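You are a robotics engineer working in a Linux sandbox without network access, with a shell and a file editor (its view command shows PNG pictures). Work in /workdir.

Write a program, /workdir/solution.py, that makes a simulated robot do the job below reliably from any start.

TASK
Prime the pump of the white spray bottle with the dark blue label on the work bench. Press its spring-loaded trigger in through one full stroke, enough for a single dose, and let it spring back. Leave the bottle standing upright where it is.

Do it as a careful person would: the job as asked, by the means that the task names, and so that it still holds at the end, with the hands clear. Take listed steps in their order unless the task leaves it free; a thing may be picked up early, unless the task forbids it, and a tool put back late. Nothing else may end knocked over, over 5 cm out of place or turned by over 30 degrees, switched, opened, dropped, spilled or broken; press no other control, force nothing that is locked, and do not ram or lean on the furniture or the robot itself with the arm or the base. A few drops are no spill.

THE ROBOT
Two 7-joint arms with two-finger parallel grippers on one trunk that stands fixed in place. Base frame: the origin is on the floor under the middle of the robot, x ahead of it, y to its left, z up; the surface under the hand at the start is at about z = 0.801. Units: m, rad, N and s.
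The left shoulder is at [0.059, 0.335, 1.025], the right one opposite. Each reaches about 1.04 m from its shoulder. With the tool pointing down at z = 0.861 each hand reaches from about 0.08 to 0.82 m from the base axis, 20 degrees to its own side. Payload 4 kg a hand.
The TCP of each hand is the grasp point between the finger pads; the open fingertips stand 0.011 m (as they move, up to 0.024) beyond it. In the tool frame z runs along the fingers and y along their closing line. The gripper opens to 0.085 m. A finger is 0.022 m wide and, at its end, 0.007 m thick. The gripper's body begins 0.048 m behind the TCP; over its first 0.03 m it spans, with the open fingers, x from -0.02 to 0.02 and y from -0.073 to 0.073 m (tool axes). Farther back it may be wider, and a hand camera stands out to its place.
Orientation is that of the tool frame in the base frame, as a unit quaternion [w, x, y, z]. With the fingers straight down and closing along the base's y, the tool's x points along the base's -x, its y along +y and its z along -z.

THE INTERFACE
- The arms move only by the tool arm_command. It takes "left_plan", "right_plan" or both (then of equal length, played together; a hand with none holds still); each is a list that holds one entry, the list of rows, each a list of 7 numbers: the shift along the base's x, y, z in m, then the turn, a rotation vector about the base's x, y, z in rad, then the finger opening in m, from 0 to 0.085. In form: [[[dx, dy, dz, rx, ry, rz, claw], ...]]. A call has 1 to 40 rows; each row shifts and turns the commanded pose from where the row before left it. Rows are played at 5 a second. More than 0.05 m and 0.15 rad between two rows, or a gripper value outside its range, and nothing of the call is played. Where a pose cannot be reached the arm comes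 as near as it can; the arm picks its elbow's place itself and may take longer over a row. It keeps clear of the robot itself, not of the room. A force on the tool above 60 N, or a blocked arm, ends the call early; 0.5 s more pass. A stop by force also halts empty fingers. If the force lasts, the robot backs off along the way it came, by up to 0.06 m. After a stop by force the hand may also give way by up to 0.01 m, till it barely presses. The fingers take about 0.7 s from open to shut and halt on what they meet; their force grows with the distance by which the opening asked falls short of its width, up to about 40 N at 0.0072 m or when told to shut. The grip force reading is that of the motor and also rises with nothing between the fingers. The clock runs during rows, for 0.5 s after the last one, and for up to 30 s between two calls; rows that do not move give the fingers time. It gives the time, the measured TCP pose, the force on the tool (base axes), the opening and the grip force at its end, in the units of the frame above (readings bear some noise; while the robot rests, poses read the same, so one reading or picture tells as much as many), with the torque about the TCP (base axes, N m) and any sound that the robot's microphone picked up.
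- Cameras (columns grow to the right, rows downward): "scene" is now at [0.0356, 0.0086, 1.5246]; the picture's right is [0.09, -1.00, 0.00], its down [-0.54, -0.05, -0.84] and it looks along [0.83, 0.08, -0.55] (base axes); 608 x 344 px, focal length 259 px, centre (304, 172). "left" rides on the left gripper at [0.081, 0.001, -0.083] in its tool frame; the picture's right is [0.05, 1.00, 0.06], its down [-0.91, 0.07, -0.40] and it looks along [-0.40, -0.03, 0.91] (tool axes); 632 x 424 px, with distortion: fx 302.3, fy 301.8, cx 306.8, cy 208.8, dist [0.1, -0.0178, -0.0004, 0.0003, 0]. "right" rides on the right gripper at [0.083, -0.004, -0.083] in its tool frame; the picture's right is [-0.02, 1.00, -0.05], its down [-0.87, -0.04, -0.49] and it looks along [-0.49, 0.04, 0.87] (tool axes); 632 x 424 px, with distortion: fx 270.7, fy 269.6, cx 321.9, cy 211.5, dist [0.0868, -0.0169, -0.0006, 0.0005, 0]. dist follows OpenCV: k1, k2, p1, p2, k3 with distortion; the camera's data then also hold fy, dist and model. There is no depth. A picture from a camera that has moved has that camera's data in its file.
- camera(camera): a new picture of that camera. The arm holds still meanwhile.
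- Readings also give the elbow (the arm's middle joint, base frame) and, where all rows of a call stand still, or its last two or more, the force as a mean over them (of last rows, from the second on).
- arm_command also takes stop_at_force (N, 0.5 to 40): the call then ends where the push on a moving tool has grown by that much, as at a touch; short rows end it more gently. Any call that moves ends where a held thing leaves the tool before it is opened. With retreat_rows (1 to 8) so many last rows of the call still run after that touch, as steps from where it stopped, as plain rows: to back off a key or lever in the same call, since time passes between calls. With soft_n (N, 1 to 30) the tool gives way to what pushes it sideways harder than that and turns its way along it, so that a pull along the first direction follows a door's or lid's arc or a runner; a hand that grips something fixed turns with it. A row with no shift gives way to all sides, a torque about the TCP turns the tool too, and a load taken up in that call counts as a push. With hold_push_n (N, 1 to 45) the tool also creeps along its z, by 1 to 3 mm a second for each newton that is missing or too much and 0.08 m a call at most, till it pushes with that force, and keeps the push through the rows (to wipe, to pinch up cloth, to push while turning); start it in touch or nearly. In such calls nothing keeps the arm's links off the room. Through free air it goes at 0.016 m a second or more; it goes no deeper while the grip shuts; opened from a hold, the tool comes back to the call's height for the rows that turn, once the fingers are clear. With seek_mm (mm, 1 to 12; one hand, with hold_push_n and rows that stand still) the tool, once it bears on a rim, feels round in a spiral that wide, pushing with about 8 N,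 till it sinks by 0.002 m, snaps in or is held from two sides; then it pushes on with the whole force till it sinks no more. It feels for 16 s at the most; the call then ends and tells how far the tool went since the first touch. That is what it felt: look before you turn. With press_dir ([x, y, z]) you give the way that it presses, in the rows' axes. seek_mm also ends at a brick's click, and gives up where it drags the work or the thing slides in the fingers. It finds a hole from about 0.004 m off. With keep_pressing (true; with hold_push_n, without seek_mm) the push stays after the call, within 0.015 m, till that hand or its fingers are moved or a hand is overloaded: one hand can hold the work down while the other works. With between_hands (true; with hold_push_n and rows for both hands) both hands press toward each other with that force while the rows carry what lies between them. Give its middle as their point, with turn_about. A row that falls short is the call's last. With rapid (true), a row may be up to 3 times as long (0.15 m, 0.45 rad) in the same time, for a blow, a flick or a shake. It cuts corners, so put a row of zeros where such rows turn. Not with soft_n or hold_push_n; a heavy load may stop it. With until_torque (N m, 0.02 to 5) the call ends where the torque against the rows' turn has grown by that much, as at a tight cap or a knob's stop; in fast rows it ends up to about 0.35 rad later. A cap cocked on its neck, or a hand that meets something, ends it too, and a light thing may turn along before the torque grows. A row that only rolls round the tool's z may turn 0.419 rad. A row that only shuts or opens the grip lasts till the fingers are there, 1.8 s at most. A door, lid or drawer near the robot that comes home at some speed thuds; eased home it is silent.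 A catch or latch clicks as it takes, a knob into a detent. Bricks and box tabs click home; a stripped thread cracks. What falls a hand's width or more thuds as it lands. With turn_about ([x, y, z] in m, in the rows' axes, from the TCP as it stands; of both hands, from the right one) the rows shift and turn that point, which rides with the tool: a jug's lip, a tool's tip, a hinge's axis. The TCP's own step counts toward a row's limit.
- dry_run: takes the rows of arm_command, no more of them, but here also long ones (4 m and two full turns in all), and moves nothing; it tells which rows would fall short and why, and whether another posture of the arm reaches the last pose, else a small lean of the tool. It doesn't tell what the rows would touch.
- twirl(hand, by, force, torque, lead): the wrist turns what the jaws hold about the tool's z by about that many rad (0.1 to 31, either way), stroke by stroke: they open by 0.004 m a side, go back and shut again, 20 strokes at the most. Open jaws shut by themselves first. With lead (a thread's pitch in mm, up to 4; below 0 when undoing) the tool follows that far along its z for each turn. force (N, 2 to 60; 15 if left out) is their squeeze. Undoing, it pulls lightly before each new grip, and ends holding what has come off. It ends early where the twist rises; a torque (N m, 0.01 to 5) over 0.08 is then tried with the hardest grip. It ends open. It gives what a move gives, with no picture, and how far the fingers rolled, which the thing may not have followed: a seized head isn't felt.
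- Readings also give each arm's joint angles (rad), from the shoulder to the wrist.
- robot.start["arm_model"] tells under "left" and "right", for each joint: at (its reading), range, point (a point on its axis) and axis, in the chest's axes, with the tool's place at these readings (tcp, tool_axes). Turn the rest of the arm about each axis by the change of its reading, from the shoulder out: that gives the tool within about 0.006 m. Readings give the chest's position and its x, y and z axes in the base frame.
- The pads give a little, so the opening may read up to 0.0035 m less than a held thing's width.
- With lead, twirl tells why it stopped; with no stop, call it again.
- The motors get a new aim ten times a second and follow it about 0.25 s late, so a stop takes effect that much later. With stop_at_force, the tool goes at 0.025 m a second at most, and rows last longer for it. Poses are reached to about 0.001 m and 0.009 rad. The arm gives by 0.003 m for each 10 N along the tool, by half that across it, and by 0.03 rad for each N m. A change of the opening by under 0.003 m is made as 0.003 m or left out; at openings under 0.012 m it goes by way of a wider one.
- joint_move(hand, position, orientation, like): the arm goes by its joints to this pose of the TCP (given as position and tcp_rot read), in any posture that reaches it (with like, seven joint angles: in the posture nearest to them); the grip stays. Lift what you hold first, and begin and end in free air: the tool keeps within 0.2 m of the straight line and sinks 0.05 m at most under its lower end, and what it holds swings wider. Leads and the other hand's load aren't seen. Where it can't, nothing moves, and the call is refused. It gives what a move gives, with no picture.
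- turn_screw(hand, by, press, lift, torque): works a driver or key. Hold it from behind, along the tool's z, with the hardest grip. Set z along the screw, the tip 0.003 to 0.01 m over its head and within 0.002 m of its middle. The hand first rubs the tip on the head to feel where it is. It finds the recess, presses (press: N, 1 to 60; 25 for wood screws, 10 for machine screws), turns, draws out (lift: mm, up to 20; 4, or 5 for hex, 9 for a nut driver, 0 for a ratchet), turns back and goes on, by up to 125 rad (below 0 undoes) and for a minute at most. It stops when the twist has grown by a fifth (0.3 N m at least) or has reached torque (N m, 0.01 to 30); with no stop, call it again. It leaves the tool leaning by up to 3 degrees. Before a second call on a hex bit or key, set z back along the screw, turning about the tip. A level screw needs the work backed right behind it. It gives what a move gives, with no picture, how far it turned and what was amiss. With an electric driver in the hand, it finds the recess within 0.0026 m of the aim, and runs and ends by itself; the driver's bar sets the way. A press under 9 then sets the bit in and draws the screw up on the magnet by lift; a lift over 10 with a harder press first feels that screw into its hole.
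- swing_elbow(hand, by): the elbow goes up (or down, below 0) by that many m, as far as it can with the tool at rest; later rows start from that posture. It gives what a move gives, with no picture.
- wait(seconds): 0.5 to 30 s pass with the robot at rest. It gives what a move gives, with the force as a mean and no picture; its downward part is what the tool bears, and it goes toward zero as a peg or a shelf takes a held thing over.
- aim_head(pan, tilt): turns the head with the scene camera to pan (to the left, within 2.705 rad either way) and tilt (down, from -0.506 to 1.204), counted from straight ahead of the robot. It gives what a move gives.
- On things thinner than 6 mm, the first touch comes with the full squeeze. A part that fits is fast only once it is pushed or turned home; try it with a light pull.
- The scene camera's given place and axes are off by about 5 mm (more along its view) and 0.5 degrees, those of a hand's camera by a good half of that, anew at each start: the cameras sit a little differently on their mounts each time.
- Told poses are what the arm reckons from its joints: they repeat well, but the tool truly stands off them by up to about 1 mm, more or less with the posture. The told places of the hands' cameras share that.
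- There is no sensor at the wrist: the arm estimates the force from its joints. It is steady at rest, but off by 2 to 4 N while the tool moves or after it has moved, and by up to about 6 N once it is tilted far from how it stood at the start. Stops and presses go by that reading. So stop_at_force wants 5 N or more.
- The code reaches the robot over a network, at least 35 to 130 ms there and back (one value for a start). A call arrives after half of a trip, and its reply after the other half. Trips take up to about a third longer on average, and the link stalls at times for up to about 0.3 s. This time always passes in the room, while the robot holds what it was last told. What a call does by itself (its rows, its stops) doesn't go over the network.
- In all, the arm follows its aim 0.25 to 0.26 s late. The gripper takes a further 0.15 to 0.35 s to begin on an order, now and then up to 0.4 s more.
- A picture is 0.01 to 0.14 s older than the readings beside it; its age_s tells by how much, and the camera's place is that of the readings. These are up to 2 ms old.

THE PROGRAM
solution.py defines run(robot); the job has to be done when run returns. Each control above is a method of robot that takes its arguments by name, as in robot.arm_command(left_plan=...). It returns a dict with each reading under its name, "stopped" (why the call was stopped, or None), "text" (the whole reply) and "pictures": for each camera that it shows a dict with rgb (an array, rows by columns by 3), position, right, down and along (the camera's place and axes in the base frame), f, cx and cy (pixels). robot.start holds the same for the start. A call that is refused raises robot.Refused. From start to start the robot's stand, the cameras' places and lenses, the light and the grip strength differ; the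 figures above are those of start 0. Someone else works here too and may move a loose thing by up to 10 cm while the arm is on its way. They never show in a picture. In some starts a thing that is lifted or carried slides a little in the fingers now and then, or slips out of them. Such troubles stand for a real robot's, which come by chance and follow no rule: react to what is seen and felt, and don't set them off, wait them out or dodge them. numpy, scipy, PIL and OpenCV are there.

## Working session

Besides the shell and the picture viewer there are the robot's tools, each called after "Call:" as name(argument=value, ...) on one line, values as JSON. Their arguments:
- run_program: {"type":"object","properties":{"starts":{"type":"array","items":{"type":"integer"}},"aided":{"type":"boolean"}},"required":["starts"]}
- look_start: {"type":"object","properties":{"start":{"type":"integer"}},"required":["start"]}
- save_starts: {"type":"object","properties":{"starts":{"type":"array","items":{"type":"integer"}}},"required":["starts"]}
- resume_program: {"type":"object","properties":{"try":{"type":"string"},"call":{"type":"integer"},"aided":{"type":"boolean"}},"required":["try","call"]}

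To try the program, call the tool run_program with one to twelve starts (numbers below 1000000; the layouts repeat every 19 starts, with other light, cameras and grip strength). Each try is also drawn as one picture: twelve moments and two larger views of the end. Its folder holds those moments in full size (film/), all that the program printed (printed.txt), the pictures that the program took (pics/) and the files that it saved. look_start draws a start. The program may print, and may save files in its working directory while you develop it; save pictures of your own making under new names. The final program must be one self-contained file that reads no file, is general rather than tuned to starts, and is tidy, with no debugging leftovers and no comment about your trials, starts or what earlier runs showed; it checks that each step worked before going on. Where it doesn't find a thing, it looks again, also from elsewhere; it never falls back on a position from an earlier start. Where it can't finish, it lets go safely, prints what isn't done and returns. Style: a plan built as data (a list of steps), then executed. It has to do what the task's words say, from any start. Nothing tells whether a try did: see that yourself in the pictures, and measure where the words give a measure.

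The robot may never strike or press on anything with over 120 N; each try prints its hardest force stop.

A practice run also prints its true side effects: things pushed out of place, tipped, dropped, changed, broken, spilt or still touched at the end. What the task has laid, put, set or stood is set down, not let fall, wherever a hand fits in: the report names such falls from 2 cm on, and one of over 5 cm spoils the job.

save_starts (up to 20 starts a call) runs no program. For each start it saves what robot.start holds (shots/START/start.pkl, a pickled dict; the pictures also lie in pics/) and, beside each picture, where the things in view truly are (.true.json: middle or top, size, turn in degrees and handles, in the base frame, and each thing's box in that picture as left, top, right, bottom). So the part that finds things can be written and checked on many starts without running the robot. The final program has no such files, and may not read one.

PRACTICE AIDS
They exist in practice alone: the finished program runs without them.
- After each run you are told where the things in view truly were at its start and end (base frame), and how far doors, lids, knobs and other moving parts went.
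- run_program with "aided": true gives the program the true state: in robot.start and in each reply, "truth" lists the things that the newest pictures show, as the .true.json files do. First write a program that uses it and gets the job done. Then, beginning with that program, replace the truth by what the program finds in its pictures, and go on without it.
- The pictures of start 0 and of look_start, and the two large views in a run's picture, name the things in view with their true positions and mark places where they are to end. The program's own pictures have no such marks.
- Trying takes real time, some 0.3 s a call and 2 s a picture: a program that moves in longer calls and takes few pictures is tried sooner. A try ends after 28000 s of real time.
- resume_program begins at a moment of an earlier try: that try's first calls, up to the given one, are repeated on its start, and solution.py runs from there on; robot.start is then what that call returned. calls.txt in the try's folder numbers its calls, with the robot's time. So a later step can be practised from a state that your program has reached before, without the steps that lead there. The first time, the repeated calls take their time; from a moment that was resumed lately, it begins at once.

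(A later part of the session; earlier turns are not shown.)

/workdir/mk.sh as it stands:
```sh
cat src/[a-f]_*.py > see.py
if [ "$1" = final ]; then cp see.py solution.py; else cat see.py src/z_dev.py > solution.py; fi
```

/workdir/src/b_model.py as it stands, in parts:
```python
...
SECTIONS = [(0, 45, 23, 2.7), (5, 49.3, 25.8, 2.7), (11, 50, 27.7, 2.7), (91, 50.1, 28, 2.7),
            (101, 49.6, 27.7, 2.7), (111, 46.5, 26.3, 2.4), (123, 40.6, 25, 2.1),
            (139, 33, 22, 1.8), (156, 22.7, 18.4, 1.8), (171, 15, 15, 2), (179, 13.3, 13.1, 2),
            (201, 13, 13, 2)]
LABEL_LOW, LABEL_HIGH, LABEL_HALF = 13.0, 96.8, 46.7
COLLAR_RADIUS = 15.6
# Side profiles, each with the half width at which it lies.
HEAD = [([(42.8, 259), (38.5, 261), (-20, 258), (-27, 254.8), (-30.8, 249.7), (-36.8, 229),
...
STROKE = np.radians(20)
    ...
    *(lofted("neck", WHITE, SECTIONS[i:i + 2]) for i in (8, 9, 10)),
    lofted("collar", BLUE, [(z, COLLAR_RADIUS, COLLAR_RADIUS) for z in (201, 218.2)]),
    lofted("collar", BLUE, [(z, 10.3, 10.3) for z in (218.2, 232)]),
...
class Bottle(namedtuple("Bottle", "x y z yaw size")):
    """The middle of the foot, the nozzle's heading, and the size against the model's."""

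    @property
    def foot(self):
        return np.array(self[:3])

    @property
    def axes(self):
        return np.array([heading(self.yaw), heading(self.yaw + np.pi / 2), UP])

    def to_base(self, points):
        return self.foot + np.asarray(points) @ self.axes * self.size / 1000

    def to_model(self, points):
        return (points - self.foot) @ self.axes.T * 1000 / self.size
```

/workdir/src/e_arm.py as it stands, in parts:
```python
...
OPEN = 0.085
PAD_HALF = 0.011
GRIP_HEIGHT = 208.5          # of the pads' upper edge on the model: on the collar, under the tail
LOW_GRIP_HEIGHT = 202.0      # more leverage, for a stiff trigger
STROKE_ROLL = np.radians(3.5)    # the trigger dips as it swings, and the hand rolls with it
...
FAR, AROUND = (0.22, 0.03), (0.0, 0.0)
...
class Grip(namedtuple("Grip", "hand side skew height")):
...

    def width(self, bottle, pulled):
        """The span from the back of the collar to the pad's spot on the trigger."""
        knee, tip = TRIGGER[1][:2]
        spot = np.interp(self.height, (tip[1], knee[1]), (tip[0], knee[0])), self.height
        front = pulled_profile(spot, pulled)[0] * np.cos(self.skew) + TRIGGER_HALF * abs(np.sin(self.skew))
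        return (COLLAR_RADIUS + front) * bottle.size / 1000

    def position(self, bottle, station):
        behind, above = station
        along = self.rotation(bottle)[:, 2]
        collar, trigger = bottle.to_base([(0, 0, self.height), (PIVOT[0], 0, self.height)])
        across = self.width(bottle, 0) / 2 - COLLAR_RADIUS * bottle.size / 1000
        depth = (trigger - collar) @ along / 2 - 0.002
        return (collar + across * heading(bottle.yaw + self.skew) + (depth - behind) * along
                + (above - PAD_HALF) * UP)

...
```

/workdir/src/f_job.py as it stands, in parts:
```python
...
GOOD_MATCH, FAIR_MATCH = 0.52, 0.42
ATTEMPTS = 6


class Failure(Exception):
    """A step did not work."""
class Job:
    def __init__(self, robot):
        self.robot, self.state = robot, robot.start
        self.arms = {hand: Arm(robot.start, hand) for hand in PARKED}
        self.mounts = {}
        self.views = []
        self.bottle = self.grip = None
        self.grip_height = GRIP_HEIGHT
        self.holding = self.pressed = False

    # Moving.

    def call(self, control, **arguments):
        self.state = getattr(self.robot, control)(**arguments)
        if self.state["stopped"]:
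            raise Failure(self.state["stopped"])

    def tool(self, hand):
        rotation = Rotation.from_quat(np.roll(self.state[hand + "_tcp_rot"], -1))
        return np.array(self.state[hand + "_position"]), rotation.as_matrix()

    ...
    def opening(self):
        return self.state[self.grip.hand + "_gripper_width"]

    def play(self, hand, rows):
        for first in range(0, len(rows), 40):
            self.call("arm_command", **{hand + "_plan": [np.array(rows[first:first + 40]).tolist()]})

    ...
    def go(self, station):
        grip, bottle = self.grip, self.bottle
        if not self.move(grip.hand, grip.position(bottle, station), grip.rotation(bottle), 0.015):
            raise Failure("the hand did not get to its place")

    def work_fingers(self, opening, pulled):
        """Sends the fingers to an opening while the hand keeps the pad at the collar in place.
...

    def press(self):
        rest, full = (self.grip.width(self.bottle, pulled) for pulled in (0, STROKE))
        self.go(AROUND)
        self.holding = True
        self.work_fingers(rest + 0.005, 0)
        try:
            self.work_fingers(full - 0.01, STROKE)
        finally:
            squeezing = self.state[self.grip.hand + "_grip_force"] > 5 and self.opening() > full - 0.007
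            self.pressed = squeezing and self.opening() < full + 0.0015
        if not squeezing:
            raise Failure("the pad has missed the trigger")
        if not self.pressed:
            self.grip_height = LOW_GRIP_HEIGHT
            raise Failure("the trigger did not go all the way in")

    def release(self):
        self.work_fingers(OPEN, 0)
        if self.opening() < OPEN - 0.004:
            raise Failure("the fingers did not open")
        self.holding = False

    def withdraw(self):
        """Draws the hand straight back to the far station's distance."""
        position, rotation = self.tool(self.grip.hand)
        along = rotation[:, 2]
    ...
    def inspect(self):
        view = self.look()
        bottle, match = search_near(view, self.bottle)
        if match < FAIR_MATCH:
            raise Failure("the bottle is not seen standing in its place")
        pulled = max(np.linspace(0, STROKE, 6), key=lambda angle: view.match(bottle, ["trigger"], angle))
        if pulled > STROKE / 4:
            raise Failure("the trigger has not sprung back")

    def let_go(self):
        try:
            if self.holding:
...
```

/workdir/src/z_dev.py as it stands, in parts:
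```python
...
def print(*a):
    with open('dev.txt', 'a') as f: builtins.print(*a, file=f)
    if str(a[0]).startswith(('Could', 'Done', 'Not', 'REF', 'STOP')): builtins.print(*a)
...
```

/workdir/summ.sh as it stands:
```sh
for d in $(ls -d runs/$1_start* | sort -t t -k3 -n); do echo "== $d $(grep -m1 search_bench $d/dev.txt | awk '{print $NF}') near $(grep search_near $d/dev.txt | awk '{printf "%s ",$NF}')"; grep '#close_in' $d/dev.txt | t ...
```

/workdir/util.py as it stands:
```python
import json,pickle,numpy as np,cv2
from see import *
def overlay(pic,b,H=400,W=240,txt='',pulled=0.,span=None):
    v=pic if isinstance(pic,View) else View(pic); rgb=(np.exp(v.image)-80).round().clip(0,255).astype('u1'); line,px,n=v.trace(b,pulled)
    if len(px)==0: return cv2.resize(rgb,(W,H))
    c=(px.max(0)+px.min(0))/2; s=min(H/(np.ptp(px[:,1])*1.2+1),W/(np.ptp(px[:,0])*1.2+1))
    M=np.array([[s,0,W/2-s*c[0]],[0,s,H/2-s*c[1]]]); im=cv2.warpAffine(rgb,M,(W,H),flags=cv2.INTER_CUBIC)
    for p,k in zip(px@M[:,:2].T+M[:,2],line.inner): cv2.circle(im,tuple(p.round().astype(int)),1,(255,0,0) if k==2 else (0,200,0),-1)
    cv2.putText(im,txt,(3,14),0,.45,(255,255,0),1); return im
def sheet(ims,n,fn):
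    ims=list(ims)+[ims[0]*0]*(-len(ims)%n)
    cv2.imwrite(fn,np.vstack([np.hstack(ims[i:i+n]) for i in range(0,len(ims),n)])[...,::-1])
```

Call:
run_program(starts=[9,11,18,2], aided=true)

```text
start 9: the program ran to its end; ended at 45 s after 32 calls; force stops 0; side effects: none; picture: runs/013_start9/film.png
truly, at the start (base frame, m): rechargeable cell middle [0.545, -0.41, 0.799], turned -41.0 degrees; blunt pencil middle [0.693, -0.158, 0.795], turned -146.0 degrees; rechargeable cell middle [0.522, -0.437, 0.799], turned -41.0 degrees; card in a pouch middle [0.636, -0.351, 0.792], turned -41.0 degrees; blunt pencil middle [0.709, -0.205, 0.795], turned -136.0 degrees; rechargeable cell middle [0.498, -0.464, 0.799], turned -41.0 degrees; alkaline cell middle [0.474, -0.491, 0.799], turned -41.0 degrees; blunt pencil middle [0.746, -0.221, 0.795], turned -131.0 degrees; alkaline cell middle [0.45, -0.518, 0.799], turned -41.0 degrees
truly, at the end (base frame, m): spray bottle trigger middle [0.839, 0.096, 1.03], turned to -0.0 degrees (shut 0.0, open 20.0); spray bottle middle [0.812, 0.068, 0.935], turned -134.0 degrees; expired card middle [0.884, 0.009, 0.792], turned -114.0 degrees; expired card middle [0.968, 0.076, 0.792], turned -128.0 degrees; alkaline cell middle [0.45, -0.518, 0.799], turned -41.0 degrees; alkaline cell middle [0.474, -0.491, 0.799], turned -41.0 degrees; expired card middle [1.013, 0.174, 0.792], turned -135.0 degrees; rechargeable cell middle [0.498, -0.464, 0.799], turned -41.0 degrees; ink pad middle [0.282, -0.559, 0.798], turned -131.0 degrees; badge picture middle [0.866, -0.069, 0.792], turned -101.0 degrees; cell test key middle [0.556, -0.534, 0.815], slid to -0.0 (shut 0.0, open 0.003); rechargeable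 cell middle [0.522, -0.437, 0.799], turned -41.0 degrees; badge picture middle [0.826, -0.099, 0.792], turned -165.0 degrees; mobile phone middle [0.428, -0.634, 0.796], turned -125.0 degrees; rechargeable cell middle [0.545, -0.41, 0.799], turned -41.0 degrees; blunt pencil middle [0.693, -0.158, 0.795], turned -146.0 degrees
truly, parts that move: cell test key slides from 0 (shut) to 3 (open) mm: -0 at the start, -0 to -0 on the way, -0 at the end; spray bottle trigger turns from 0 (shut) to 20 (open) degrees: -0 at the start, -0 to 20 on the way, -0 at the end
REFUSED joint_move it found no way there; nothing moved [ 2.09 -0.87  2.02  2.04  1.2  -0.9   0.03]
REFUSED joint_move it found no way there; nothing moved [ 2.09 -0.87  2.02  2.04  1.2  -0.9   0.03]
Done: the trigger went through one stroke and sprang back, and the bottle stands.

start 11: the program ran to its end; ended at 49 s after 29 calls; force stops 0; side effects: none; picture: runs/013_start11/film.png
truly, at the start (base frame, m): 
truly, at the end (base frame, m): spray bottle trigger middle [0.878, 0.084, 1.023], turned to -0.0 degrees (shut 0.0, open 20.0); spray bottle middle [0.847, 0.067, 0.937], turned -151.0 degrees; expired card middle [0.985, 0.14, 0.809], turned -70.0 degrees; expired card middle [0.953, 0.044, 0.809], turned -80.0 degrees; badge picture middle [0.88, -0.046, 0.809], turned -139.0 degrees; expired card middle [1.067, 0.156, 0.809], turned -120.0 degrees; ink pad middle [0.362, -0.58, 0.814], turned -128.0 degrees; alkaline cell middle [0.528, -0.53, 0.815], turned -38.0 degrees; paid stamp middle [0.294, -0.667, 0.847], turned -128.0 degrees; alkaline cell middle [0.55, -0.502, 0.815], turned -38.0 degrees; badge picture middle [0.857, -0.103, 0.809], turned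 -139.0 degrees; rechargeable cell middle [0.573, -0.474, 0.815], turned -38.0 degrees; expired card middle [1.13, 0.239, 0.809], turned -134.0 degrees; blunt pencil middle [0.756, -0.128, 0.812], turned -144.0 degrees; rechargeable cell middle [0.595, -0.445, 0.815], turned -38.0 degrees; mobile phone middle [0.513, -0.648, 0.813], turned -122.0 degrees
truly, parts that move: spray bottle trigger turns from 0 (shut) to 20 (open) degrees: -0 at the start, -0 to 20 on the way, -0 at the end
REFUSED joint_move it found no way there; nothing moved [-0.58  0.89 -0.48  1.24  1.63 -1.27 -0.79]
Done: the trigger went through one stroke and sprang back, and the bottle stands.

start 18: the program ran to its end; ended at 48 s after 29 calls; force stops 0; side effects: none; picture: runs/013_start18/film.png
truly, at the start (base frame, m): blunt pencil middle [0.684, -0.289, 0.797], turned -122.0 degrees; blunt pencil middle [0.711, -0.321, 0.797], turned -122.0 degrees; card in a pouch middle [0.647, -0.48, 0.794], turned -48.0 degrees; rechargeable cell middle [0.55, -0.528, 0.801], turned -48.0 degrees; blunt pencil middle [0.763, -0.384, 0.797], turned -121.0 degrees; rechargeable cell middle [0.524, -0.552, 0.801], turned -48.0 degrees; rechargeable cell middle [0.497, -0.575, 0.801], turned -48.0 degrees; spray bottle middle [0.875, -0.089, 0.922], turned -92.0 degrees; badge picture middle [0.851, -0.251, 0.794], turned -126.0 degrees
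truly, at the end (base frame, m): spray bottle trigger middle [0.877, -0.058, 1.008], turned to -0.0 degrees (shut 0.0, open 20.0); spray bottle middle [0.874, -0.093, 0.922], turned -94.0 degrees; blunt pencil middle [0.684, -0.289, 0.797], turned -122.0 degrees; blunt pencil middle [0.711, -0.321, 0.797], turned -122.0 degrees; badge picture middle [0.892, -0.187, 0.794], turned -163.0 degrees; badge shell middle [0.908, -0.258, 0.796], turned -178.0 degrees; blunt pencil middle [0.763, -0.384, 0.797], turned -121.0 degrees; expired card middle [0.963, -0.18, 0.794], turned -113.0 degrees; expired card middle [0.994, -0.065, 0.794], turned -117.0 degrees; card in a pouch middle [0.837, -0.392, 0.794], turned -48.0 degrees
truly, parts that move: spray bottle trigger turns from 0 (shut) to 20 (open) degrees: -0 at the start, -0 to 20 on the way, -0 at the end; jar zero key slides from 0 (shut) to 3 (open) mm: -0 at the start, -0 to -0 on the way, -0 at the end; sharpener crank turns from 0 (shut) to 360 (open) degrees: 0 at the start, 0 to 0 on the way, 0 at the end
REFUSED joint_move it found no way there; nothing moved [ 0.42  0.7  -0.54  1.93 -0.7  -1.72  0.5 ]
Done: the trigger went through one stroke and sprang back, and the bottle stands.

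start 2: the program ran to its end; ended at 45 s after 30 calls; force stops 0; side effects: none; picture: runs/013_start2/film.png
truly, at the start (base frame, m): blunt pencil middle [0.679, -0.328, 0.799], turned -100.0 degrees
truly, at the end (base frame, m): spray bottle trigger middle [0.893, -0.054, 1.039], turned to -0.0 degrees (shut 0.0, open 20.0); spray bottle middle [0.86, -0.075, 0.941], turned -147.0 degrees; badge picture middle [0.863, -0.19, 0.796], turned -121.0 degrees; expired card middle [1.067, 0.016, 0.796], turned 180.0 degrees; expired card middle [1.054, -0.079, 0.796], turned -134.0 degrees; alkaline cell middle [0.469, -0.594, 0.803], turned -46.0 degrees; rechargeable cell middle [0.496, -0.569, 0.803], turned -46.0 degrees; expired card middle [0.966, -0.174, 0.796], turned -133.0 degrees; expired card middle [1.113, 0.093, 0.796], turned -165.0 degrees; alkaline cell middle [0.443, -0.619, 0.803], turned -46.0 degrees; rechargeable cell middle [0.522, -0.544, 0.803], turned -46.0 degrees; rechargeable cell middle [0.548, -0.519, 0.803], turned -46.0 degrees; badge picture middle [0.844, -0.252, 0.796], turned -144.0 degrees; ink pad middle [0.272, -0.645, 0.802], turned -136.0 degrees; cell test key middle [0.548, -0.644, 0.819], slid to -0.0 (shut 0.0, open 0.003)
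truly, parts that move: cell test key slides from 0 (shut) to 3 (open) mm: -0 at the start, -0 to -0 on the way, -0 at the end; spray bottle trigger turns from 0 (shut) to 20 (open) degrees: -0 at the start, -0 to 20 on the way, -0 at the end
REFUSED joint_move it found no way there; nothing moved [-0.41  0.8  -0.57  1.53  1.31 -1.03 -0.48]
REFUSED joint_move it found no way there; nothing moved [-0.41  0.8  -0.57  1.53  1.31 -1.03 -0.48]
Done: the trigger went through one stroke and sprang back, and the bottle stands.
```

```bash
cd /workdir && sh summ.sh 013; for s in 2 9 11 18; do python3 - <<EOF
import json,glob
for f in glob.glob('shots/$s/pics/*scene*.true.json'):
    d=json.load(open(f)); d=d if isinstance(d,list) else d.get('things',d)
    print($s,[(t.get('centre'),t.get('yaw')) for t in d if t['name']=='spray bottle'])
EOF
done
```

```text
== runs/013_start2 0.74 near 0.78 0.8 
 32.8 1.123 m=[0.8, 0.79, 0.79] err=[ 0.3 -1.4  0.4] -0.4 left 1 0 q=[ 0.   1.2 -0.5  0.9  1.4 -0.7 -0.8]
REFUSED joint_move it found no way there; nothing moved [-0.41  0.8  -0.57  1.53  1.31 -1.03 -0.48]
REFUSED joint_move it found no way there; nothing moved [-0.41  0.8  -0.57  1.53  1.31 -1.03 -0.48]
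  36.8 asked 72.5 got 72.4 (rest 67.5 full 54.7) F=0.0 [-3.5, -1.4, -0.4] 
# heard click
  39.1 asked 44.7 got 53.6 (rest 67.5 full 54.7) F=38.9 [-4.0, -0.7, -0.4] (20.0, [0.892, -0.059, 1.064], [0.862, -0.076, 0.942], -147.0, 1, [0.795, 1.088])
  41.0 asked 85.0 got 85.2 (rest 67.5 full 54.7) F=0.1 [-2.4, -2.1, -1.1] (-0.0, [0.889, -0.056, 1.064], [0.86, -0.075, 0.941], -147.0, 0, [0.796, 1.087])
== runs/013_start9 0.8 near 0.84 0.84 
 46.1 1.102 m=[0.81, 0.79, 0.78] err=[-0.2 -0.9 -0.1] -0.1 left 1 0 q=[ 2.7 -1.2  2.2  1.5  1.  -0.6  0.2]
REFUSED joint_move it found no way there; nothing moved [ 2.09 -0.87  2.02  2.04  1.2  -0.9   0.03]
REFUSED joint_move it found no way there; nothing moved [ 2.09 -0.87  2.02  2.04  1.2  -0.9   0.03]
  37.3 asked 71.2 got 71.2 (rest 66.2 full 53.7) F=0.0 [2.4, -2.1, 3.6] 
# heard click
  39.5 asked 43.7 got 52.8 (rest 66.2 full 53.7) F=28.8 [1.9, -0.7, 3.6] (20.0, [0.838, 0.09, 1.055], [0.813, 0.067, 0.935], -135.0, 1, [0.791, 1.078])
  41.3 asked 85.0 got 85.3 (rest 66.2 full 53.7) F=0.0 [0.7, -2.5, 2.5] (-0.0, [0.836, 0.093, 1.055], [0.812, 0.068, 0.935], -134.0, 0, [0.792, 1.078])
== runs/013_start11 0.6 near 0.77 0.78 
 30.0 0.993 m=[0.82, 0.75, 0.77] err=[ 0.9 -1.7 -0.5] 0.1 left 1 0 q=[-0.2  1.2 -0.4  1.   1.5 -0.9 -0.8]
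REFUSED joint_move it found no way there; nothing moved [-0.58  0.89 -0.48  1.24  1.63 -1.27 -0.79]
  39.5 asked 64.7 got 65.3 (rest 59.7 full 48.4) F=0.1 [3.6, -1.3, 0.1] 
# heard click
  42.5 asked 38.4 got 46.9 (rest 59.7 full 48.4) F=20.5 [5.3, -0.9, 0.4] (20.0, [0.873, 0.079, 1.045], [0.846, 0.065, 0.937], -151.0, 1, [0.808, 1.066])
  45.2 asked 85.0 got 85.1 (rest 59.7 full 48.4) F=0.0 [3.5, -2.1, -0.1] (-0.0, [0.874, 0.082, 1.045], [0.847, 0.067, 0.937], -151.0, 0, [0.808, 1.066])
== runs/013_start18 0.69 near 0.8 0.82 
 87.6 0.972 m=[0.8, 0.81, 0.8] err=[-0.3 -0.5  1.1] -0.6 right 1 0 q=[ 0.3  1.1 -0.3  1.4 -0.5 -1.1  0.6]
REFUSED joint_move it found no way there; nothing moved [ 0.42  0.7  -0.54  1.93 -0.7  -1.72  0.5 ]
  40.2 asked 63.4 got 63.1 (rest 58.4 full 47.4) F=0.0 [3.2, 1.4, 1.3] 
# heard click
  41.9 asked 37.4 got 47.9 (rest 58.4 full 47.4) F=33.3 [2.3, 3.7, 1.8] (20.0, [0.878, -0.057, 1.03], [0.876, -0.088, 0.922], -92.0, 0, [0.794, 1.05])
  43.8 asked 85.0 got 85.1 (rest 58.4 full 47.4) F=0.1 [2.5, 1.4, 0.0] (-0.0, [0.876, -0.062, 1.029], [0.874, -0.093, 0.922], -94.0, 0, [0.794, 1.05])
2 []
9 []
11 []
18 [([0.875, -0.089, 0.922], -92.0)]
```

```bash
cd /workdir && cat > solution.py <<'EOF'
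H = 'right'
def run(robot):
    def show(tag, r):
        print(tag, r.get('time'), r.get(H + '_gripper_width'), r.get(H + '_grip_force'), r.get('heard'), r['stopped'])
    show('s', robot.start)
    r = robot.arm_command(**{H + '_plan': [[[0, 0, 0.0, 0, 0, 0, 0.038]] * 2 + [[0, 0, 0.0, 0, 0, 0, 0.07]] * 3]})
    show('a', r)
    print([l for l in r['text'].splitlines() if 'heard' in l or 'click' in l])
EOF
```

```text
(no output)
```

Call:
resume_program(try="010_start18", call=23)

```text
start 18: the program ran to its end; ended at 44 s after 1 calls; force stops 0; side effects: the hand isn't clear of spray cleaner trigger; picture: runs/014_start18/film.png
truly, at the start (base frame, m): blunt pencil middle [0.684, -0.289, 0.797], turned -122.0 degrees; blunt pencil middle [0.711, -0.321, 0.797], turned -122.0 degrees; card in a pouch middle [0.647, -0.48, 0.794], turned -48.0 degrees; rechargeable cell middle [0.55, -0.528, 0.801], turned -48.0 degrees; blunt pencil middle [0.763, -0.384, 0.797], turned -121.0 degrees; rechargeable cell middle [0.524, -0.552, 0.801], turned -48.0 degrees; rechargeable cell middle [0.497, -0.575, 0.801], turned -48.0 degrees; spray bottle middle [0.875, -0.089, 0.922], turned -92.0 degrees; badge picture middle [0.851, -0.251, 0.794], turned -126.0 degrees
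truly, at the end (base frame, m): spray bottle trigger middle [0.878, -0.052, 1.008], turned to -0.0 degrees (shut 0.0, open 20.0); spray bottle middle [0.876, -0.087, 0.922], turned -93.0 degrees; badge picture middle [0.892, -0.187, 0.794], turned -163.0 degrees; expired card middle [0.994, -0.065, 0.794], turned -117.0 degrees; expired card middle [0.963, -0.18, 0.794], turned -113.0 degrees; badge shell middle [0.908, -0.258, 0.796], turned -178.0 degrees; expired card middle [1.078, -0.015, 0.794], turned -123.0 degrees; badge shell middle [1.015, -0.286, 0.796], turned -176.0 degrees; card divider middle [1.11, -0.183, 0.794], turned -149.0 degrees; blunt pencil middle [0.684, -0.289, 0.797], turned -122.0 degrees; blunt pencil middle [0.711, -0.321, 0.797], turned -122.0 degrees; expired card middle [1.144, 0.057, 0.794], turned -157.0 degrees; card in a pouch middle [0.837, -0.392, 0.794], turned -48.0 degrees; blunt pencil middle [0.763, -0.384, 0.797], turned -121.0 degrees; card divider middle [1.213, -0.04, 0.794], turned -149.0 degrees
truly, parts that move: spray bottle trigger turns from 0 (shut) to 20 (open) degrees: -0 at the start, -0 to -0 on the way, -0 at the end
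s 41.3 0.06 0.6 None None
a 43.6 0.0703 0.1 click None
['heard: click']
```

```bash
cd /workdir && python3 - <<'EOF'
p='src/f_job.py'; s=open(p).read()
s=s.replace('''        self.holding = self.pressed = False
''','''        self.holding = self.pressed = False
        self.clicks = 0
''')
s=s.replace('''        self.state = getattr(self.robot, control)(**arguments)
''','''        self.state = getattr(self.robot, control)(**arguments)
        if self.holding:
            self.watch_pump()
''')
s=s.replace('''    def play(self, hand, rows):''','''    def watch_pump(self):
        """A stroke is full once the pump clicks, or the jaws bear on the trigger at its stop."""
        short = self.opening() - self.grip.width(self.bottle, STROKE)
        at_stop = -0.006 < short < 0.0005 and self.state[self.grip.hand + "_grip_force"] > 10
        self.clicks += str(self.state.get("heard")).count("click")
        self.pressed = self.pressed or at_stop or self.clicks > 0

    def play(self, hand, rows):''')
a=s.index('    def press('); b=s.index('    def release(')
s=s[:a]+'''    def press(self):
        self.go(AROUND)
        self.holding = True
        self.work_fingers(self.grip.width(self.bottle, 0) + 0.006, 0)
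        self.work_fingers(self.grip.width(self.bottle, STROKE) - 0.011, STROKE)
        self.call("wait", seconds=0.5)
        if not self.pressed:
            self.grip_height = LOW_GRIP_HEIGHT if self.grip_height == GRIP_HEIGHT else GRIP_HEIGHT
            raise Failure("the trigger did not go all the way in")

'''+s[b:]
s=s.replace('''            raise Failure("the trigger has not sprung back")
''','''            raise Failure("the trigger has not sprung back")
        if self.clicks > 1:
            raise Failure("the pump clicked more than once")
''')
open(p,'w').write(s)

p='src/e_arm.py'; s=open(p).read()
s=s.replace('''GRIP_HEIGHT = 208.5          # of the pads' upper edge on the model: on the collar, under the tail
LOW_GRIP_HEIGHT = 202.0      # more leverage, for a stiff trigger''','''GRIP_HEIGHT = 206.0          # of the pads' upper edge on the model: on the collar, under the tail
LOW_GRIP_HEIGHT = 199.0      # on the neck, with more leverage for a stiff trigger''')
s=s.replace('''    def width(self, bottle, pulled):
        """The span from the back of the collar to the pad's spot on the trigger."""''','''    @property
    def radius(self):
        return COLLAR_RADIUS if self.height > NECK_TOP else NECK_RADIUS

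    def width(self, bottle, pulled):
        """The span from the back of the collar or neck to the pad's spot on the trigger."""''')
s=s.replace("return (COLLAR_RADIUS + front)","return (self.radius + front)").replace("/ 2 - COLLAR_RADIUS * bottle.size","/ 2 - self.radius * bottle.size")
open(p,'w').write(s)

p='src/b_model.py'; s=open(p).read()
s=s.replace("COLLAR_RADIUS = 15.6\n","NECK_TOP, NECK_RADIUS = SECTIONS[-1][:2]\nCOLLAR_RADIUS = 15.6\n").replace("for z in (201, 218.2)","for z in (NECK_TOP, 218.2)")
open(p,'w').write(s)
EOF
sh mk.sh; echo "GRIP_HEIGHT = LOW_GRIP_HEIGHT" >> solution.py; python3 -c "import solution"
```

```text
(no output)
```

Call:
run_program(starts=[11,2,7], aided=true)

```text
start 11: the program ran to its end; ended at 51 s after 31 calls; force stops 0; side effects: spray cleaner was pushed out of place; spray cleaner trigger is still touched; picture: runs/015_start11/film.png
truly, at the start (base frame, m): 
truly, at the end (base frame, m): spray bottle trigger middle [0.793, 0.299, 1.024], turned to -0.0 degrees (shut 0.0, open 20.0); spray bottle middle [0.802, 0.266, 0.937], turned -75.0 degrees; expired card middle [0.985, 0.14, 0.809], turned -70.0 degrees; expired card middle [0.953, 0.044, 0.809], turned -80.0 degrees; badge picture middle [0.88, -0.046, 0.809], turned -139.0 degrees; expired card middle [1.067, 0.156, 0.809], turned -120.0 degrees; ink pad middle [0.362, -0.58, 0.814], turned -128.0 degrees; alkaline cell middle [0.528, -0.53, 0.815], turned -38.0 degrees; paid stamp middle [0.294, -0.667, 0.847], turned -128.0 degrees; alkaline cell middle [0.55, -0.502, 0.815], turned -38.0 degrees; badge picture middle [0.857, -0.103, 0.809], turned -139.0 degrees; blunt pencil middle [0.756, -0.128, 0.812], turned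 -144.0 degrees; expired card middle [1.13, 0.239, 0.809], turned -134.0 degrees; rechargeable cell middle [0.573, -0.474, 0.815], turned -38.0 degrees; rechargeable cell middle [0.595, -0.445, 0.815], turned -38.0 degrees; mobile phone middle [0.513, -0.648, 0.813], turned -122.0 degrees
truly, parts that move: spray bottle trigger turns from 0 (shut) to 20 (open) degrees: -0 at the start, -0 to -0 on the way, -0 at the end
REFUSED joint_move it found no way there; nothing moved [-0.58  0.9  -0.47  1.24  1.62 -1.28 -0.77]
STOPPED stopped in row 6 (left hand): the held thing left the tool; the commanded pose is now the measured one
Could not confirm the result: the bottle is not seen standing in its place.
Not done: confirm the result; the trigger was pressed through its stroke.

start 2: the program ran to its end; ended at 46 s after 31 calls; force stops 0; side effects: none; picture: runs/015_start2/film.png
truly, at the start (base frame, m): blunt pencil middle [0.679, -0.328, 0.799], turned -100.0 degrees
truly, at the end (base frame, m): spray bottle trigger middle [0.895, -0.053, 1.039], turned to -0.0 degrees (shut 0.0, open 20.0); spray bottle middle [0.861, -0.074, 0.941], turned -148.0 degrees; badge picture middle [0.863, -0.19, 0.796], turned -121.0 degrees; expired card middle [1.067, 0.016, 0.796], turned 180.0 degrees; expired card middle [1.054, -0.079, 0.796], turned -134.0 degrees; expired card middle [1.113, 0.093, 0.796], turned -165.0 degrees; expired card middle [0.966, -0.174, 0.796], turned -133.0 degrees; alkaline cell middle [0.469, -0.594, 0.803], turned -46.0 degrees; rechargeable cell middle [0.496, -0.569, 0.803], turned -46.0 degrees; alkaline cell middle [0.443, -0.619, 0.803], turned -46.0 degrees; rechargeable cell middle [0.522, -0.544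, 0.803], turned -46.0 degrees; rechargeable cell middle [0.548, -0.519, 0.803], turned -46.0 degrees; badge picture middle [0.844, -0.252, 0.796], turned -144.0 degrees; ink pad middle [0.272, -0.645, 0.802], turned -136.0 degrees; cell test key middle [0.548, -0.644, 0.819], slid to -0.0 (shut 0.0, open 0.003)
truly, parts that move: cell test key slides from 0 (shut) to 3 (open) mm: -0 at the start, -0 to -0 on the way, -0 at the end; spray bottle trigger turns from 0 (shut) to 20 (open) degrees: -0 at the start, -0 to 20 on the way, -0 at the end
REFUSED joint_move it found no way there; nothing moved [-0.41  0.8  -0.56  1.53  1.3  -1.05 -0.46]
REFUSED joint_move it found no way there; nothing moved [-0.41  0.8  -0.56  1.53  1.3  -1.05 -0.46]
Done: the trigger went through one stroke and sprang back, and the bottle stands.

start 7: the program ran to its end; ended at 46 s after 28 calls; force stops 0; side effects: none; picture: runs/015_start7/film.png
truly, at the start (base frame, m): blunt pencil middle [0.613, -0.321, 0.802], turned -131.0 degrees; blunt pencil middle [0.663, -0.359, 0.802], turned -142.0 degrees
truly, at the end (base frame, m): spray bottle trigger middle [0.843, -0.104, 1.024], turned to -0.0 degrees (shut 0.0, open 20.0); spray bottle middle [0.806, -0.106, 0.934], turned -177.0 degrees; expired card middle [0.959, -0.103, 0.799], turned -147.0 degrees; expired card middle [1.044, -0.042, 0.799], turned 174.0 degrees; badge picture middle [0.821, -0.229, 0.799], turned -162.0 degrees; expired card middle [0.911, -0.204, 0.799], turned -123.0 degrees; expired card middle [1.111, 0.029, 0.799], turned -159.0 degrees; rechargeable cell middle [0.457, -0.561, 0.805], turned -50.0 degrees; rechargeable cell middle [0.429, -0.584, 0.805], turned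 -50.0 degrees; rechargeable cell middle [0.484, -0.538, 0.805], turned -50.0 degrees; alkaline cell middle [0.401, -0.607, 0.805], turned -50.0 degrees; alkaline cell middle [0.374, -0.63, 0.805], turned -50.0 degrees; cell test key middle [0.476, -0.663, 0.822], slid to -0.0 (shut 0.0, open 0.003); badge picture middle [0.787, -0.271, 0.799], turned -159.0 degrees; card in a pouch middle [0.583, -0.494, 0.799], turned -50.0 degrees; cell tester middle [0.504, -0.665, 0.808], turned -140.0 degrees
truly, parts that move: cell test key slides from 0 (shut) to 3 (open) mm: -0 at the start, -0 to -0 on the way, -0 at the end; counting jar lid turns from 0 (shut) to 100 (open) degrees: 0 at the start, 0 to 0 on the way, 0 at the end; spray bottle trigger turns from 0 (shut) to 20 (open) degrees: -0 at the start, -0 to 20 on the way, -0 at the end; sharpener crank turns from 0 (shut) to 360 (open) degrees: 0 at the start, 0 to 0 on the way, 0 at the end
Done: the trigger went through one stroke and sprang back, and the bottle stands.
```

```bash
cd /workdir && sh summ.sh 015
```

```text
== runs/015_start2 0.74 near 0.79 0.78 
 32.9 1.124 m=[0.78, 0.73, 0.69] err=[-0.5 -1.1  0.9] -0.3 left 1 0 q=[ 0.   1.2 -0.5  0.9  1.3 -0.7 -0.7]
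REFUSED joint_move it found no way there; nothing moved [-0.41  0.8  -0.56  1.53  1.3  -1.05 -0.46]
REFUSED joint_move it found no way there; nothing moved [-0.41  0.8  -0.56  1.53  1.3  -1.05 -0.46]
  37.5 asked 68.8 got 69.2 (rest 62.8 full 46.6) F=0.0 [-3.5, -1.7, -0.7] 
# heard click
  39.2 asked 35.6 got 46.0 (rest 62.8 full 46.6) F=40.1 [-2.2, -0.1, 2.8] (20.0, [0.892, -0.06, 1.064], [0.862, -0.077, 0.942], -148.0, 1, [0.795, 1.088])
  42.2 asked 85.0 got 85.2 (rest 62.8 full 46.6) F=0.0 [-3.7, -1.2, 0.3] (-0.0, [0.891, -0.055, 1.064], [0.861, -0.074, 0.941], -148.0, 0, [0.796, 1.087])
== runs/015_start7 0.59 near 0.82 0.81 
 1.9 1.037 m=[0.81, 0.8, 0.82] err=[-0.3 -0.   0.2] 0.2 left 1 8 q=[ 0.1  1.4 -0.4  0.5  1.8 -1.1 -1.2]
  37.8 asked 64.4 got 64.4 (rest 58.4 full 43.5) F=0.1 [-2.0, 1.0, 0.7] 
# heard click
  39.5 asked 32.5 got 42.4 (rest 58.4 full 43.5) F=35.7 [-0.6, 2.3, 3.2] (20.0, [0.833, -0.112, 1.049], [0.803, -0.11, 0.935], 180.0, 2, [0.797, 1.072])
  42.5 asked 85.0 got 85.2 (rest 58.4 full 43.5) F=0.0 [-1.6, 0.6, 1.3] (-0.0, [0.838, -0.104, 1.047], [0.806, -0.106, 0.934], -177.0, 0, [0.798, 1.069])
== runs/015_start11 0.6 near 0.77 0.2 
 30.2 0.993 m=[0.79, 0.82, 0.75] err=[ 0.9 -1.7 -0.5] 0.3 left 1 0 q=[-0.2  1.2 -0.4  1.   1.5 -0.9 -0.8]
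REFUSED joint_move it found no way there; nothing moved [-0.58  0.9  -0.47  1.24  1.62 -1.28 -0.77]
  40.0 asked 61.5 got 61.1 (rest 55.5 full 41.1) F=0.0 [4.6, -1.2, -1.0] 
STOPPED stopped in row 6 (left hand): the held thing left the tool; the commanded pose is now the measured one
# heard click
  43.6 asked 30.1 got 28.7 (rest 55.5 full 41.1) F=1.5 [4.4, -1.8, -0.4] (-0.0, [0.877, 0.083, 1.045], [0.85, 0.068, 0.937], -151.0, 0, [0.808, 1.066])
  46.6 asked 85.0 got 85.1 (rest 55.5 full 41.1) F=0.1 [5.0, -3.0, -3.8] (-0.0, [0.893, 0.103, 1.045], [0.868, 0.086, 0.937], -145.0, 0, [0.808, 1.066])
Could not confirm the result: the bottle is not seen standing in its place.
```

```bash
cd /workdir && ls runs/015_start11/pics | grep png; python3 - <<'EOF'
import glob
from PIL import Image
fs=sorted(glob.glob('runs/015_start11/pics/*left.png'))[-4:]
gs=sorted(glob.glob('runs/013_start11/pics/*left.png'))[-4:-2]
ims=[Image.open(f) for f in fs+gs]
W,H=ims[0].size
o=Image.new('RGB',(2*W,3*H))
for i,m in enumerate(ims): o.paste(m,((i%2)*W,(i//2)*H))
o.save('v/b.png')
EOF
```

```text
000_left.png
000_right.png
000_scene.png
001_scene.png
017_left.png
020_left.png
022_left.png
024_left.png
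027_left.png
033_left.png
036_left.png
039_left.png
```

View /workdir/v/b.png

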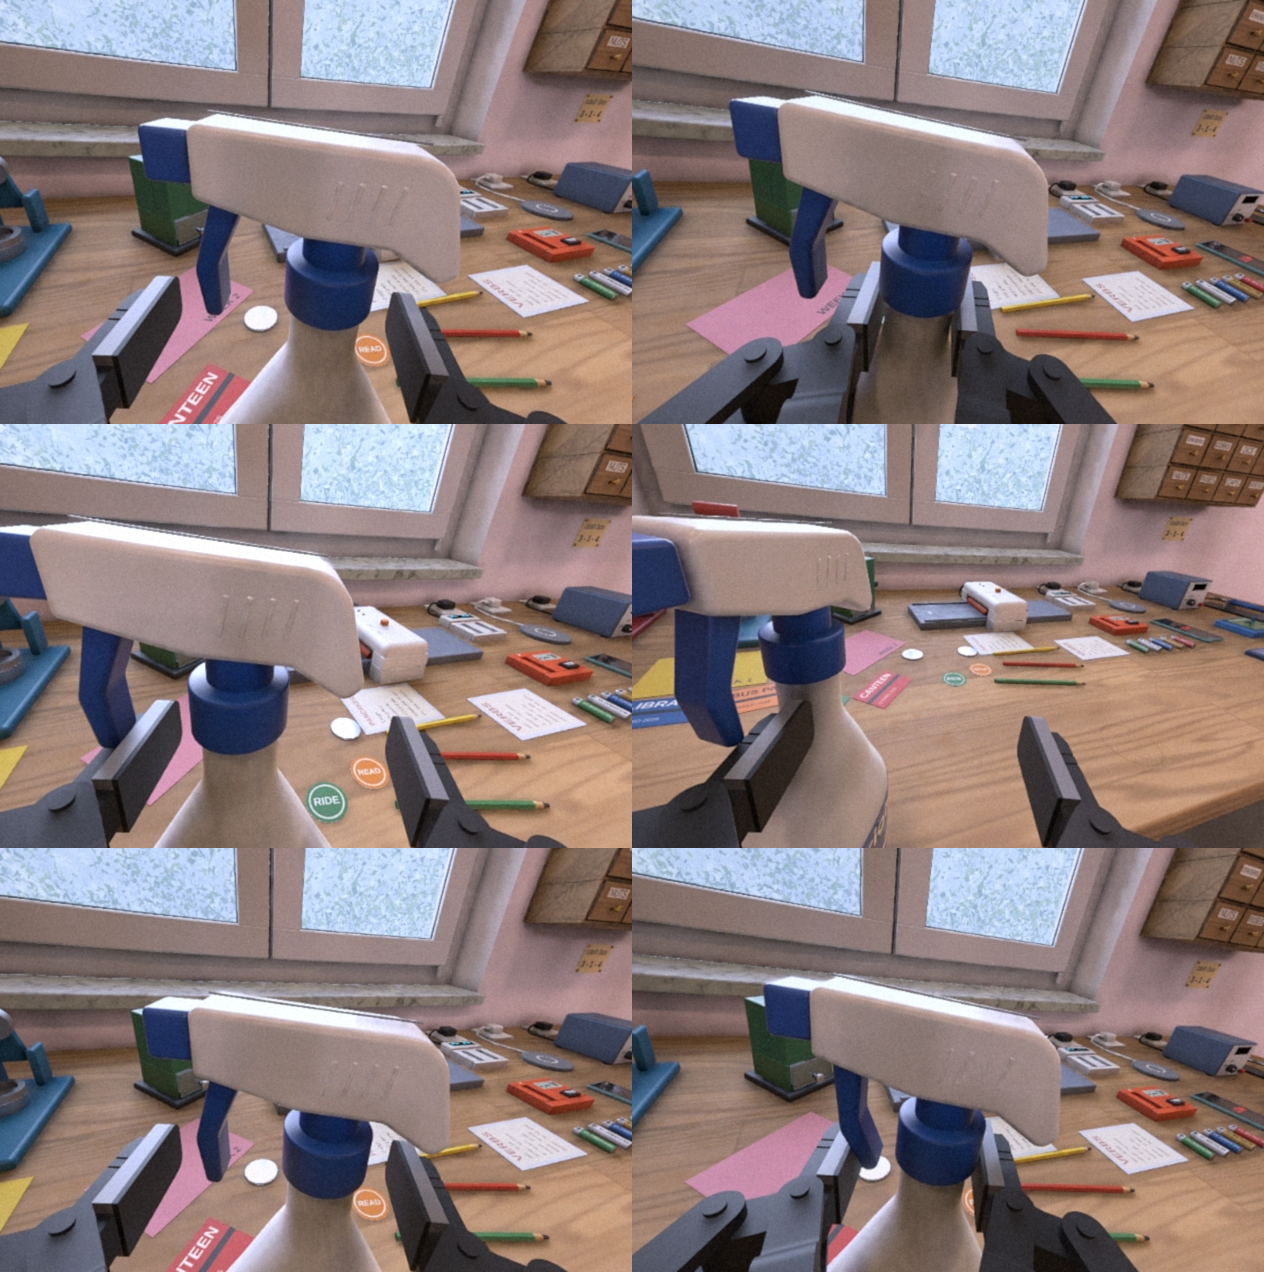

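```bash
cd /workdir && python3 - <<'EOF'
p='src/f_job.py'; s=open(p).read()
s=s.replace('''            self.grip_height = LOW_GRIP_HEIGHT if self.grip_height == GRIP_HEIGHT else GRIP_HEIGHT
''','''            self.grip_height = LOW_GRIP_HEIGHT
''')
s=s.replace('''    def watch_pump(self):
        """A stroke is full once the pump clicks, or the jaws bear on the trigger at its stop."""
        short = self.opening() - self.grip.width(self.bottle, STROKE)
        at_stop = -0.006 < short < 0.0005 and self.state[self.grip.hand + "_grip_force"] > 10
''','''    def stroke_left(self):
        return self.opening() - self.grip.width(self.bottle, STROKE)

    def watch_pump(self):
        """A stroke is full once the pump clicks, or the jaws bear on the trigger at its stop."""
        at_stop = SLIPPED < self.stroke_left() < 0.0005 and self.state[self.grip.hand + "_grip_force"] > 10
''')
s=s.replace("ATTEMPTS = 6\n","SLIPPED = -0.007             # jaws this far beyond the stroke's end have lost the trigger\nATTEMPTS = 6\n")
s=s.replace('''    def release(self):
        self.work_fingers(OPEN, 0)
''','''    def release(self):
        """Opens the jaws; a finger that has slipped behind the trigger is drawn out first."""
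        if self.stroke_left() < SLIPPED:
            back = [*-0.005 * self.tool(self.grip.hand)[1][:, 2], 0, 0, 0]
            self.play(self.grip.hand, [[0] * 6 + [self.opening() + 0.004]] * 2)
            self.play(self.grip.hand, [back + [self.opening()]] * 10 + [[0] * 6 + [OPEN]] * 2)
        else:
            self.work_fingers(OPEN, 0)
''')
open(p,'w').write(s)

p='src/e_arm.py'; s=open(p).read()
s=s.replace('''GRIP_HEIGHT = 206.0          # of the pads' upper edge on the model: on the collar, under the tail
LOW_GRIP_HEIGHT = 199.0      # on the neck, with more leverage for a stiff trigger''','''GRIP_HEIGHT = 208.5          # of the pads' upper edge on the model: on the collar, under the tail
LOW_GRIP_HEIGHT = 204.5      # more leverage, for a stiff trigger''')
s=s.replace('''    @property
    def radius(self):
        return COLLAR_RADIUS if self.height > NECK_TOP else NECK_RADIUS

    def width(self, bottle, pulled):
        """The span from the back of the collar or neck to the pad's spot on the trigger."""''','''    def width(self, bottle, pulled):
        """The span from the back of the collar to the pad's spot on the trigger."""''')
s=s.replace("return (self.radius + front)","return (COLLAR_RADIUS + front)").replace("/ 2 - self.radius * bottle.size","/ 2 - COLLAR_RADIUS * bottle.size")
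open(p,'w').write(s)

p='src/b_model.py'; s=open(p).read()
s=s.replace("NECK_TOP, NECK_RADIUS = SECTIONS[-1][:2]\n","").replace("for z in (NECK_TOP, 218.2)","for z in (201, 218.2)")
open(p,'w').write(s)
EOF
sh mk.sh; echo "GRIP_HEIGHT = LOW_GRIP_HEIGHT" >> solution.py; python3 -c "import solution"; cat t5.py
```

```text
from util import *
import time
np.set_printoptions(precision=1,suppress=True,linewidth=200)
L=[(.865,-.093,20),(.893,-.034,5),(.85,-.079,34),(.617,.52,63),(.832,.045,90),(.911,-.068,67),(.863,.04,101),(.794,-.108,1),(.857,-.043,40),(.8,.07,46),(.803,-.015,18),(.854,.061,30),(.838,.075,15),(.822,.074,93),(.872,.051,8),(.85,-.097,-9),(.82,.05,40),(.855,.032,41),(.875,-.089,88)]
def plan(d,b):
    arms={h:Arm(d,h) for h in('left','right')}
    for g in grips(arms,b,GRIP_HEIGHT):
        q=np.array(d[g.hand+'_joint angles'])
        for w in g.postures(arms[g.hand],b,q): return g,q,w,arms[g.hand]
if __name__=='__main__':
 for i,(x,y,a) in enumerate(L):
    d=pickle.load(open(f'shots/{i}/start.pkl','rb')); b=Bottle(x,y,.8,np.radians(a),1.03); t=time.time()
    g,q,w,A=plan(d,b); t=time.time()-t
    K=[A.lifted(k) for k in np.linspace(q,w,int(abs(w-q)[:6].max()/.8)+2)]
    T=np.array([A.pose(k)[0][-1] for k0,k1 in zip(K,K[1:]) for k in np.linspace(k0,k1,10)])
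    print(i,a,g.hand,g.side,round(np.degrees(g.skew)),q,w,len(K),T[:,2].min().round(2),np.linalg.norm(T-b.to_base(260*UP),axis=1).min().round(2),round(t,1))
```

Call:
run_program(starts=[11,7], aided=true)

```text
start 11: the program ran to its end; ended at 50 s after 30 calls; force stops 0; side effects: none; picture: runs/016_start11/film.png
truly, at the start (base frame, m): 
truly, at the end (base frame, m): spray bottle trigger middle [0.876, 0.084, 1.023], turned to -0.0 degrees (shut 0.0, open 20.0); spray bottle middle [0.845, 0.067, 0.937], turned -150.0 degrees; expired card middle [0.985, 0.14, 0.809], turned -70.0 degrees; expired card middle [0.953, 0.044, 0.809], turned -80.0 degrees; badge picture middle [0.88, -0.046, 0.809], turned -139.0 degrees; expired card middle [1.067, 0.156, 0.809], turned -120.0 degrees; ink pad middle [0.362, -0.58, 0.814], turned -128.0 degrees; alkaline cell middle [0.528, -0.53, 0.815], turned -38.0 degrees; paid stamp middle [0.294, -0.667, 0.847], turned -128.0 degrees; alkaline cell middle [0.55, -0.502, 0.815], turned -38.0 degrees; badge picture middle [0.857, -0.103, 0.809], turned -139.0 degrees; rechargeable cell middle [0.573, -0.474, 0.815], turned -38.0 degrees; blunt pencil middle [0.756, -0.128, 0.812], turned -144.0 degrees; expired card middle [1.13, 0.239, 0.809], turned -134.0 degrees; rechargeable cell middle [0.595, -0.445, 0.815], turned -38.0 degrees; mobile phone middle [0.513, -0.648, 0.813], turned -122.0 degrees
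truly, parts that move: spray bottle trigger turns from 0 (shut) to 20 (open) degrees: -0 at the start, -0 to 20 on the way, -0 at the end
REFUSED joint_move it found no way there; nothing moved [-0.58  0.9  -0.47  1.24  1.62 -1.28 -0.78]
Done: the trigger went through one stroke and sprang back, and the bottle stands.

start 7: the program ran to its end; ended at 48 s after 28 calls; force stops 0; side effects: none; picture: runs/016_start7/film.png
truly, at the start (base frame, m): blunt pencil middle [0.613, -0.321, 0.802], turned -131.0 degrees; blunt pencil middle [0.663, -0.359, 0.802], turned -142.0 degrees
truly, at the end (base frame, m): spray bottle trigger middle [0.843, -0.104, 1.024], turned to -0.0 degrees (shut 0.0, open 20.0); spray bottle middle [0.806, -0.106, 0.934], turned -177.0 degrees; expired card middle [0.959, -0.103, 0.799], turned -147.0 degrees; expired card middle [1.044, -0.042, 0.799], turned 174.0 degrees; badge picture middle [0.821, -0.229, 0.799], turned -162.0 degrees; expired card middle [0.911, -0.204, 0.799], turned -123.0 degrees; expired card middle [1.111, 0.029, 0.799], turned -159.0 degrees; rechargeable cell middle [0.457, -0.561, 0.805], turned -50.0 degrees; rechargeable cell middle [0.429, -0.584, 0.805], turned -50.0 degrees; rechargeable cell middle [0.484, -0.538, 0.805], turned -50.0 degrees; alkaline cell middle [0.401, -0.607, 0.805], turned -50.0 degrees; alkaline cell middle [0.374, -0.63, 0.805], turned -50.0 degrees; cell test key middle [0.476, -0.663, 0.822], slid to -0.0 (shut 0.0, open 0.003); badge picture middle [0.787, -0.271, 0.799], turned -159.0 degrees; card in a pouch middle [0.583, -0.494, 0.799], turned -50.0 degrees
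truly, parts that move: cell test key slides from 0 (shut) to 3 (open) mm: -0 at the start, -0 to -0 on the way, -0 at the end; counting jar lid turns from 0 (shut) to 100 (open) degrees: 0 at the start, 0 to 0 on the way, 0 at the end; spray bottle trigger turns from 0 (shut) to 20 (open) degrees: -0 at the start, -0 to 20 on the way, -0 at the end; sharpener crank turns from 0 (shut) to 360 (open) degrees: 0 at the start, 0 to 0 on the way, 0 at the end
Done: the trigger went through one stroke and sprang back, and the bottle stands.
```

```bash
cd /workdir && sh summ.sh 016
```

```text
== runs/016_start7 0.59 near 0.8 0.81 
 1.9 1.028 m=[0.81, 0.77, 0.78] err=[-0.   0.3  0.5] 0.1 left 1 8 q=[ 0.1  1.4 -0.4  0.5  1.8 -1.1 -1.2]
  37.8 asked 67.4 got 67.2 (rest 61.4 full 48.6) F=0.0 [-0.7, 1.2, 1.0] 
# heard click
  40.4 asked 37.6 got 48.0 (rest 61.4 full 48.6) F=37.8 [-0.2, 1.8, 1.3] (20.0, [0.834, -0.112, 1.048], [0.803, -0.11, 0.934], -180.0, 1, [0.798, 1.071])
  44.0 asked 85.0 got 85.2 (rest 61.4 full 48.6) F=0.1 [-1.3, 0.5, 2.0] (-0.0, [0.839, -0.105, 1.047], [0.806, -0.106, 0.934], -177.0, 0, [0.798, 1.069])
== runs/016_start11 0.6 near 0.79 0.79 
 30.0 0.989 m=[0.82, 0.78, 0.75] err=[ 0.3 -1.5 -0.4] 0.1 left 1 0 q=[-0.2  1.2 -0.4  1.   1.5 -1.  -0.8]
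REFUSED joint_move it found no way there; nothing moved [-0.58  0.9  -0.47  1.24  1.62 -1.28 -0.78]
  39.6 asked 64.8 got 65.3 (rest 58.8 full 46.3) F=0.1 [3.8, -1.7, -0.8] 
# heard click
  42.1 asked 35.3 got 44.9 (rest 58.8 full 46.3) F=18.7 [4.5, -0.9, 0.2] (20.0, [0.873, 0.08, 1.045], [0.846, 0.065, 0.937], -151.0, 0, [0.808, 1.066])
  45.9 asked 85.0 got 85.1 (rest 58.8 full 46.3) F=0.1 [4.8, -2.0, -1.0] (-0.0, [0.872, 0.082, 1.045], [0.845, 0.067, 0.937], -150.0, 0, [0.808, 1.066])
```

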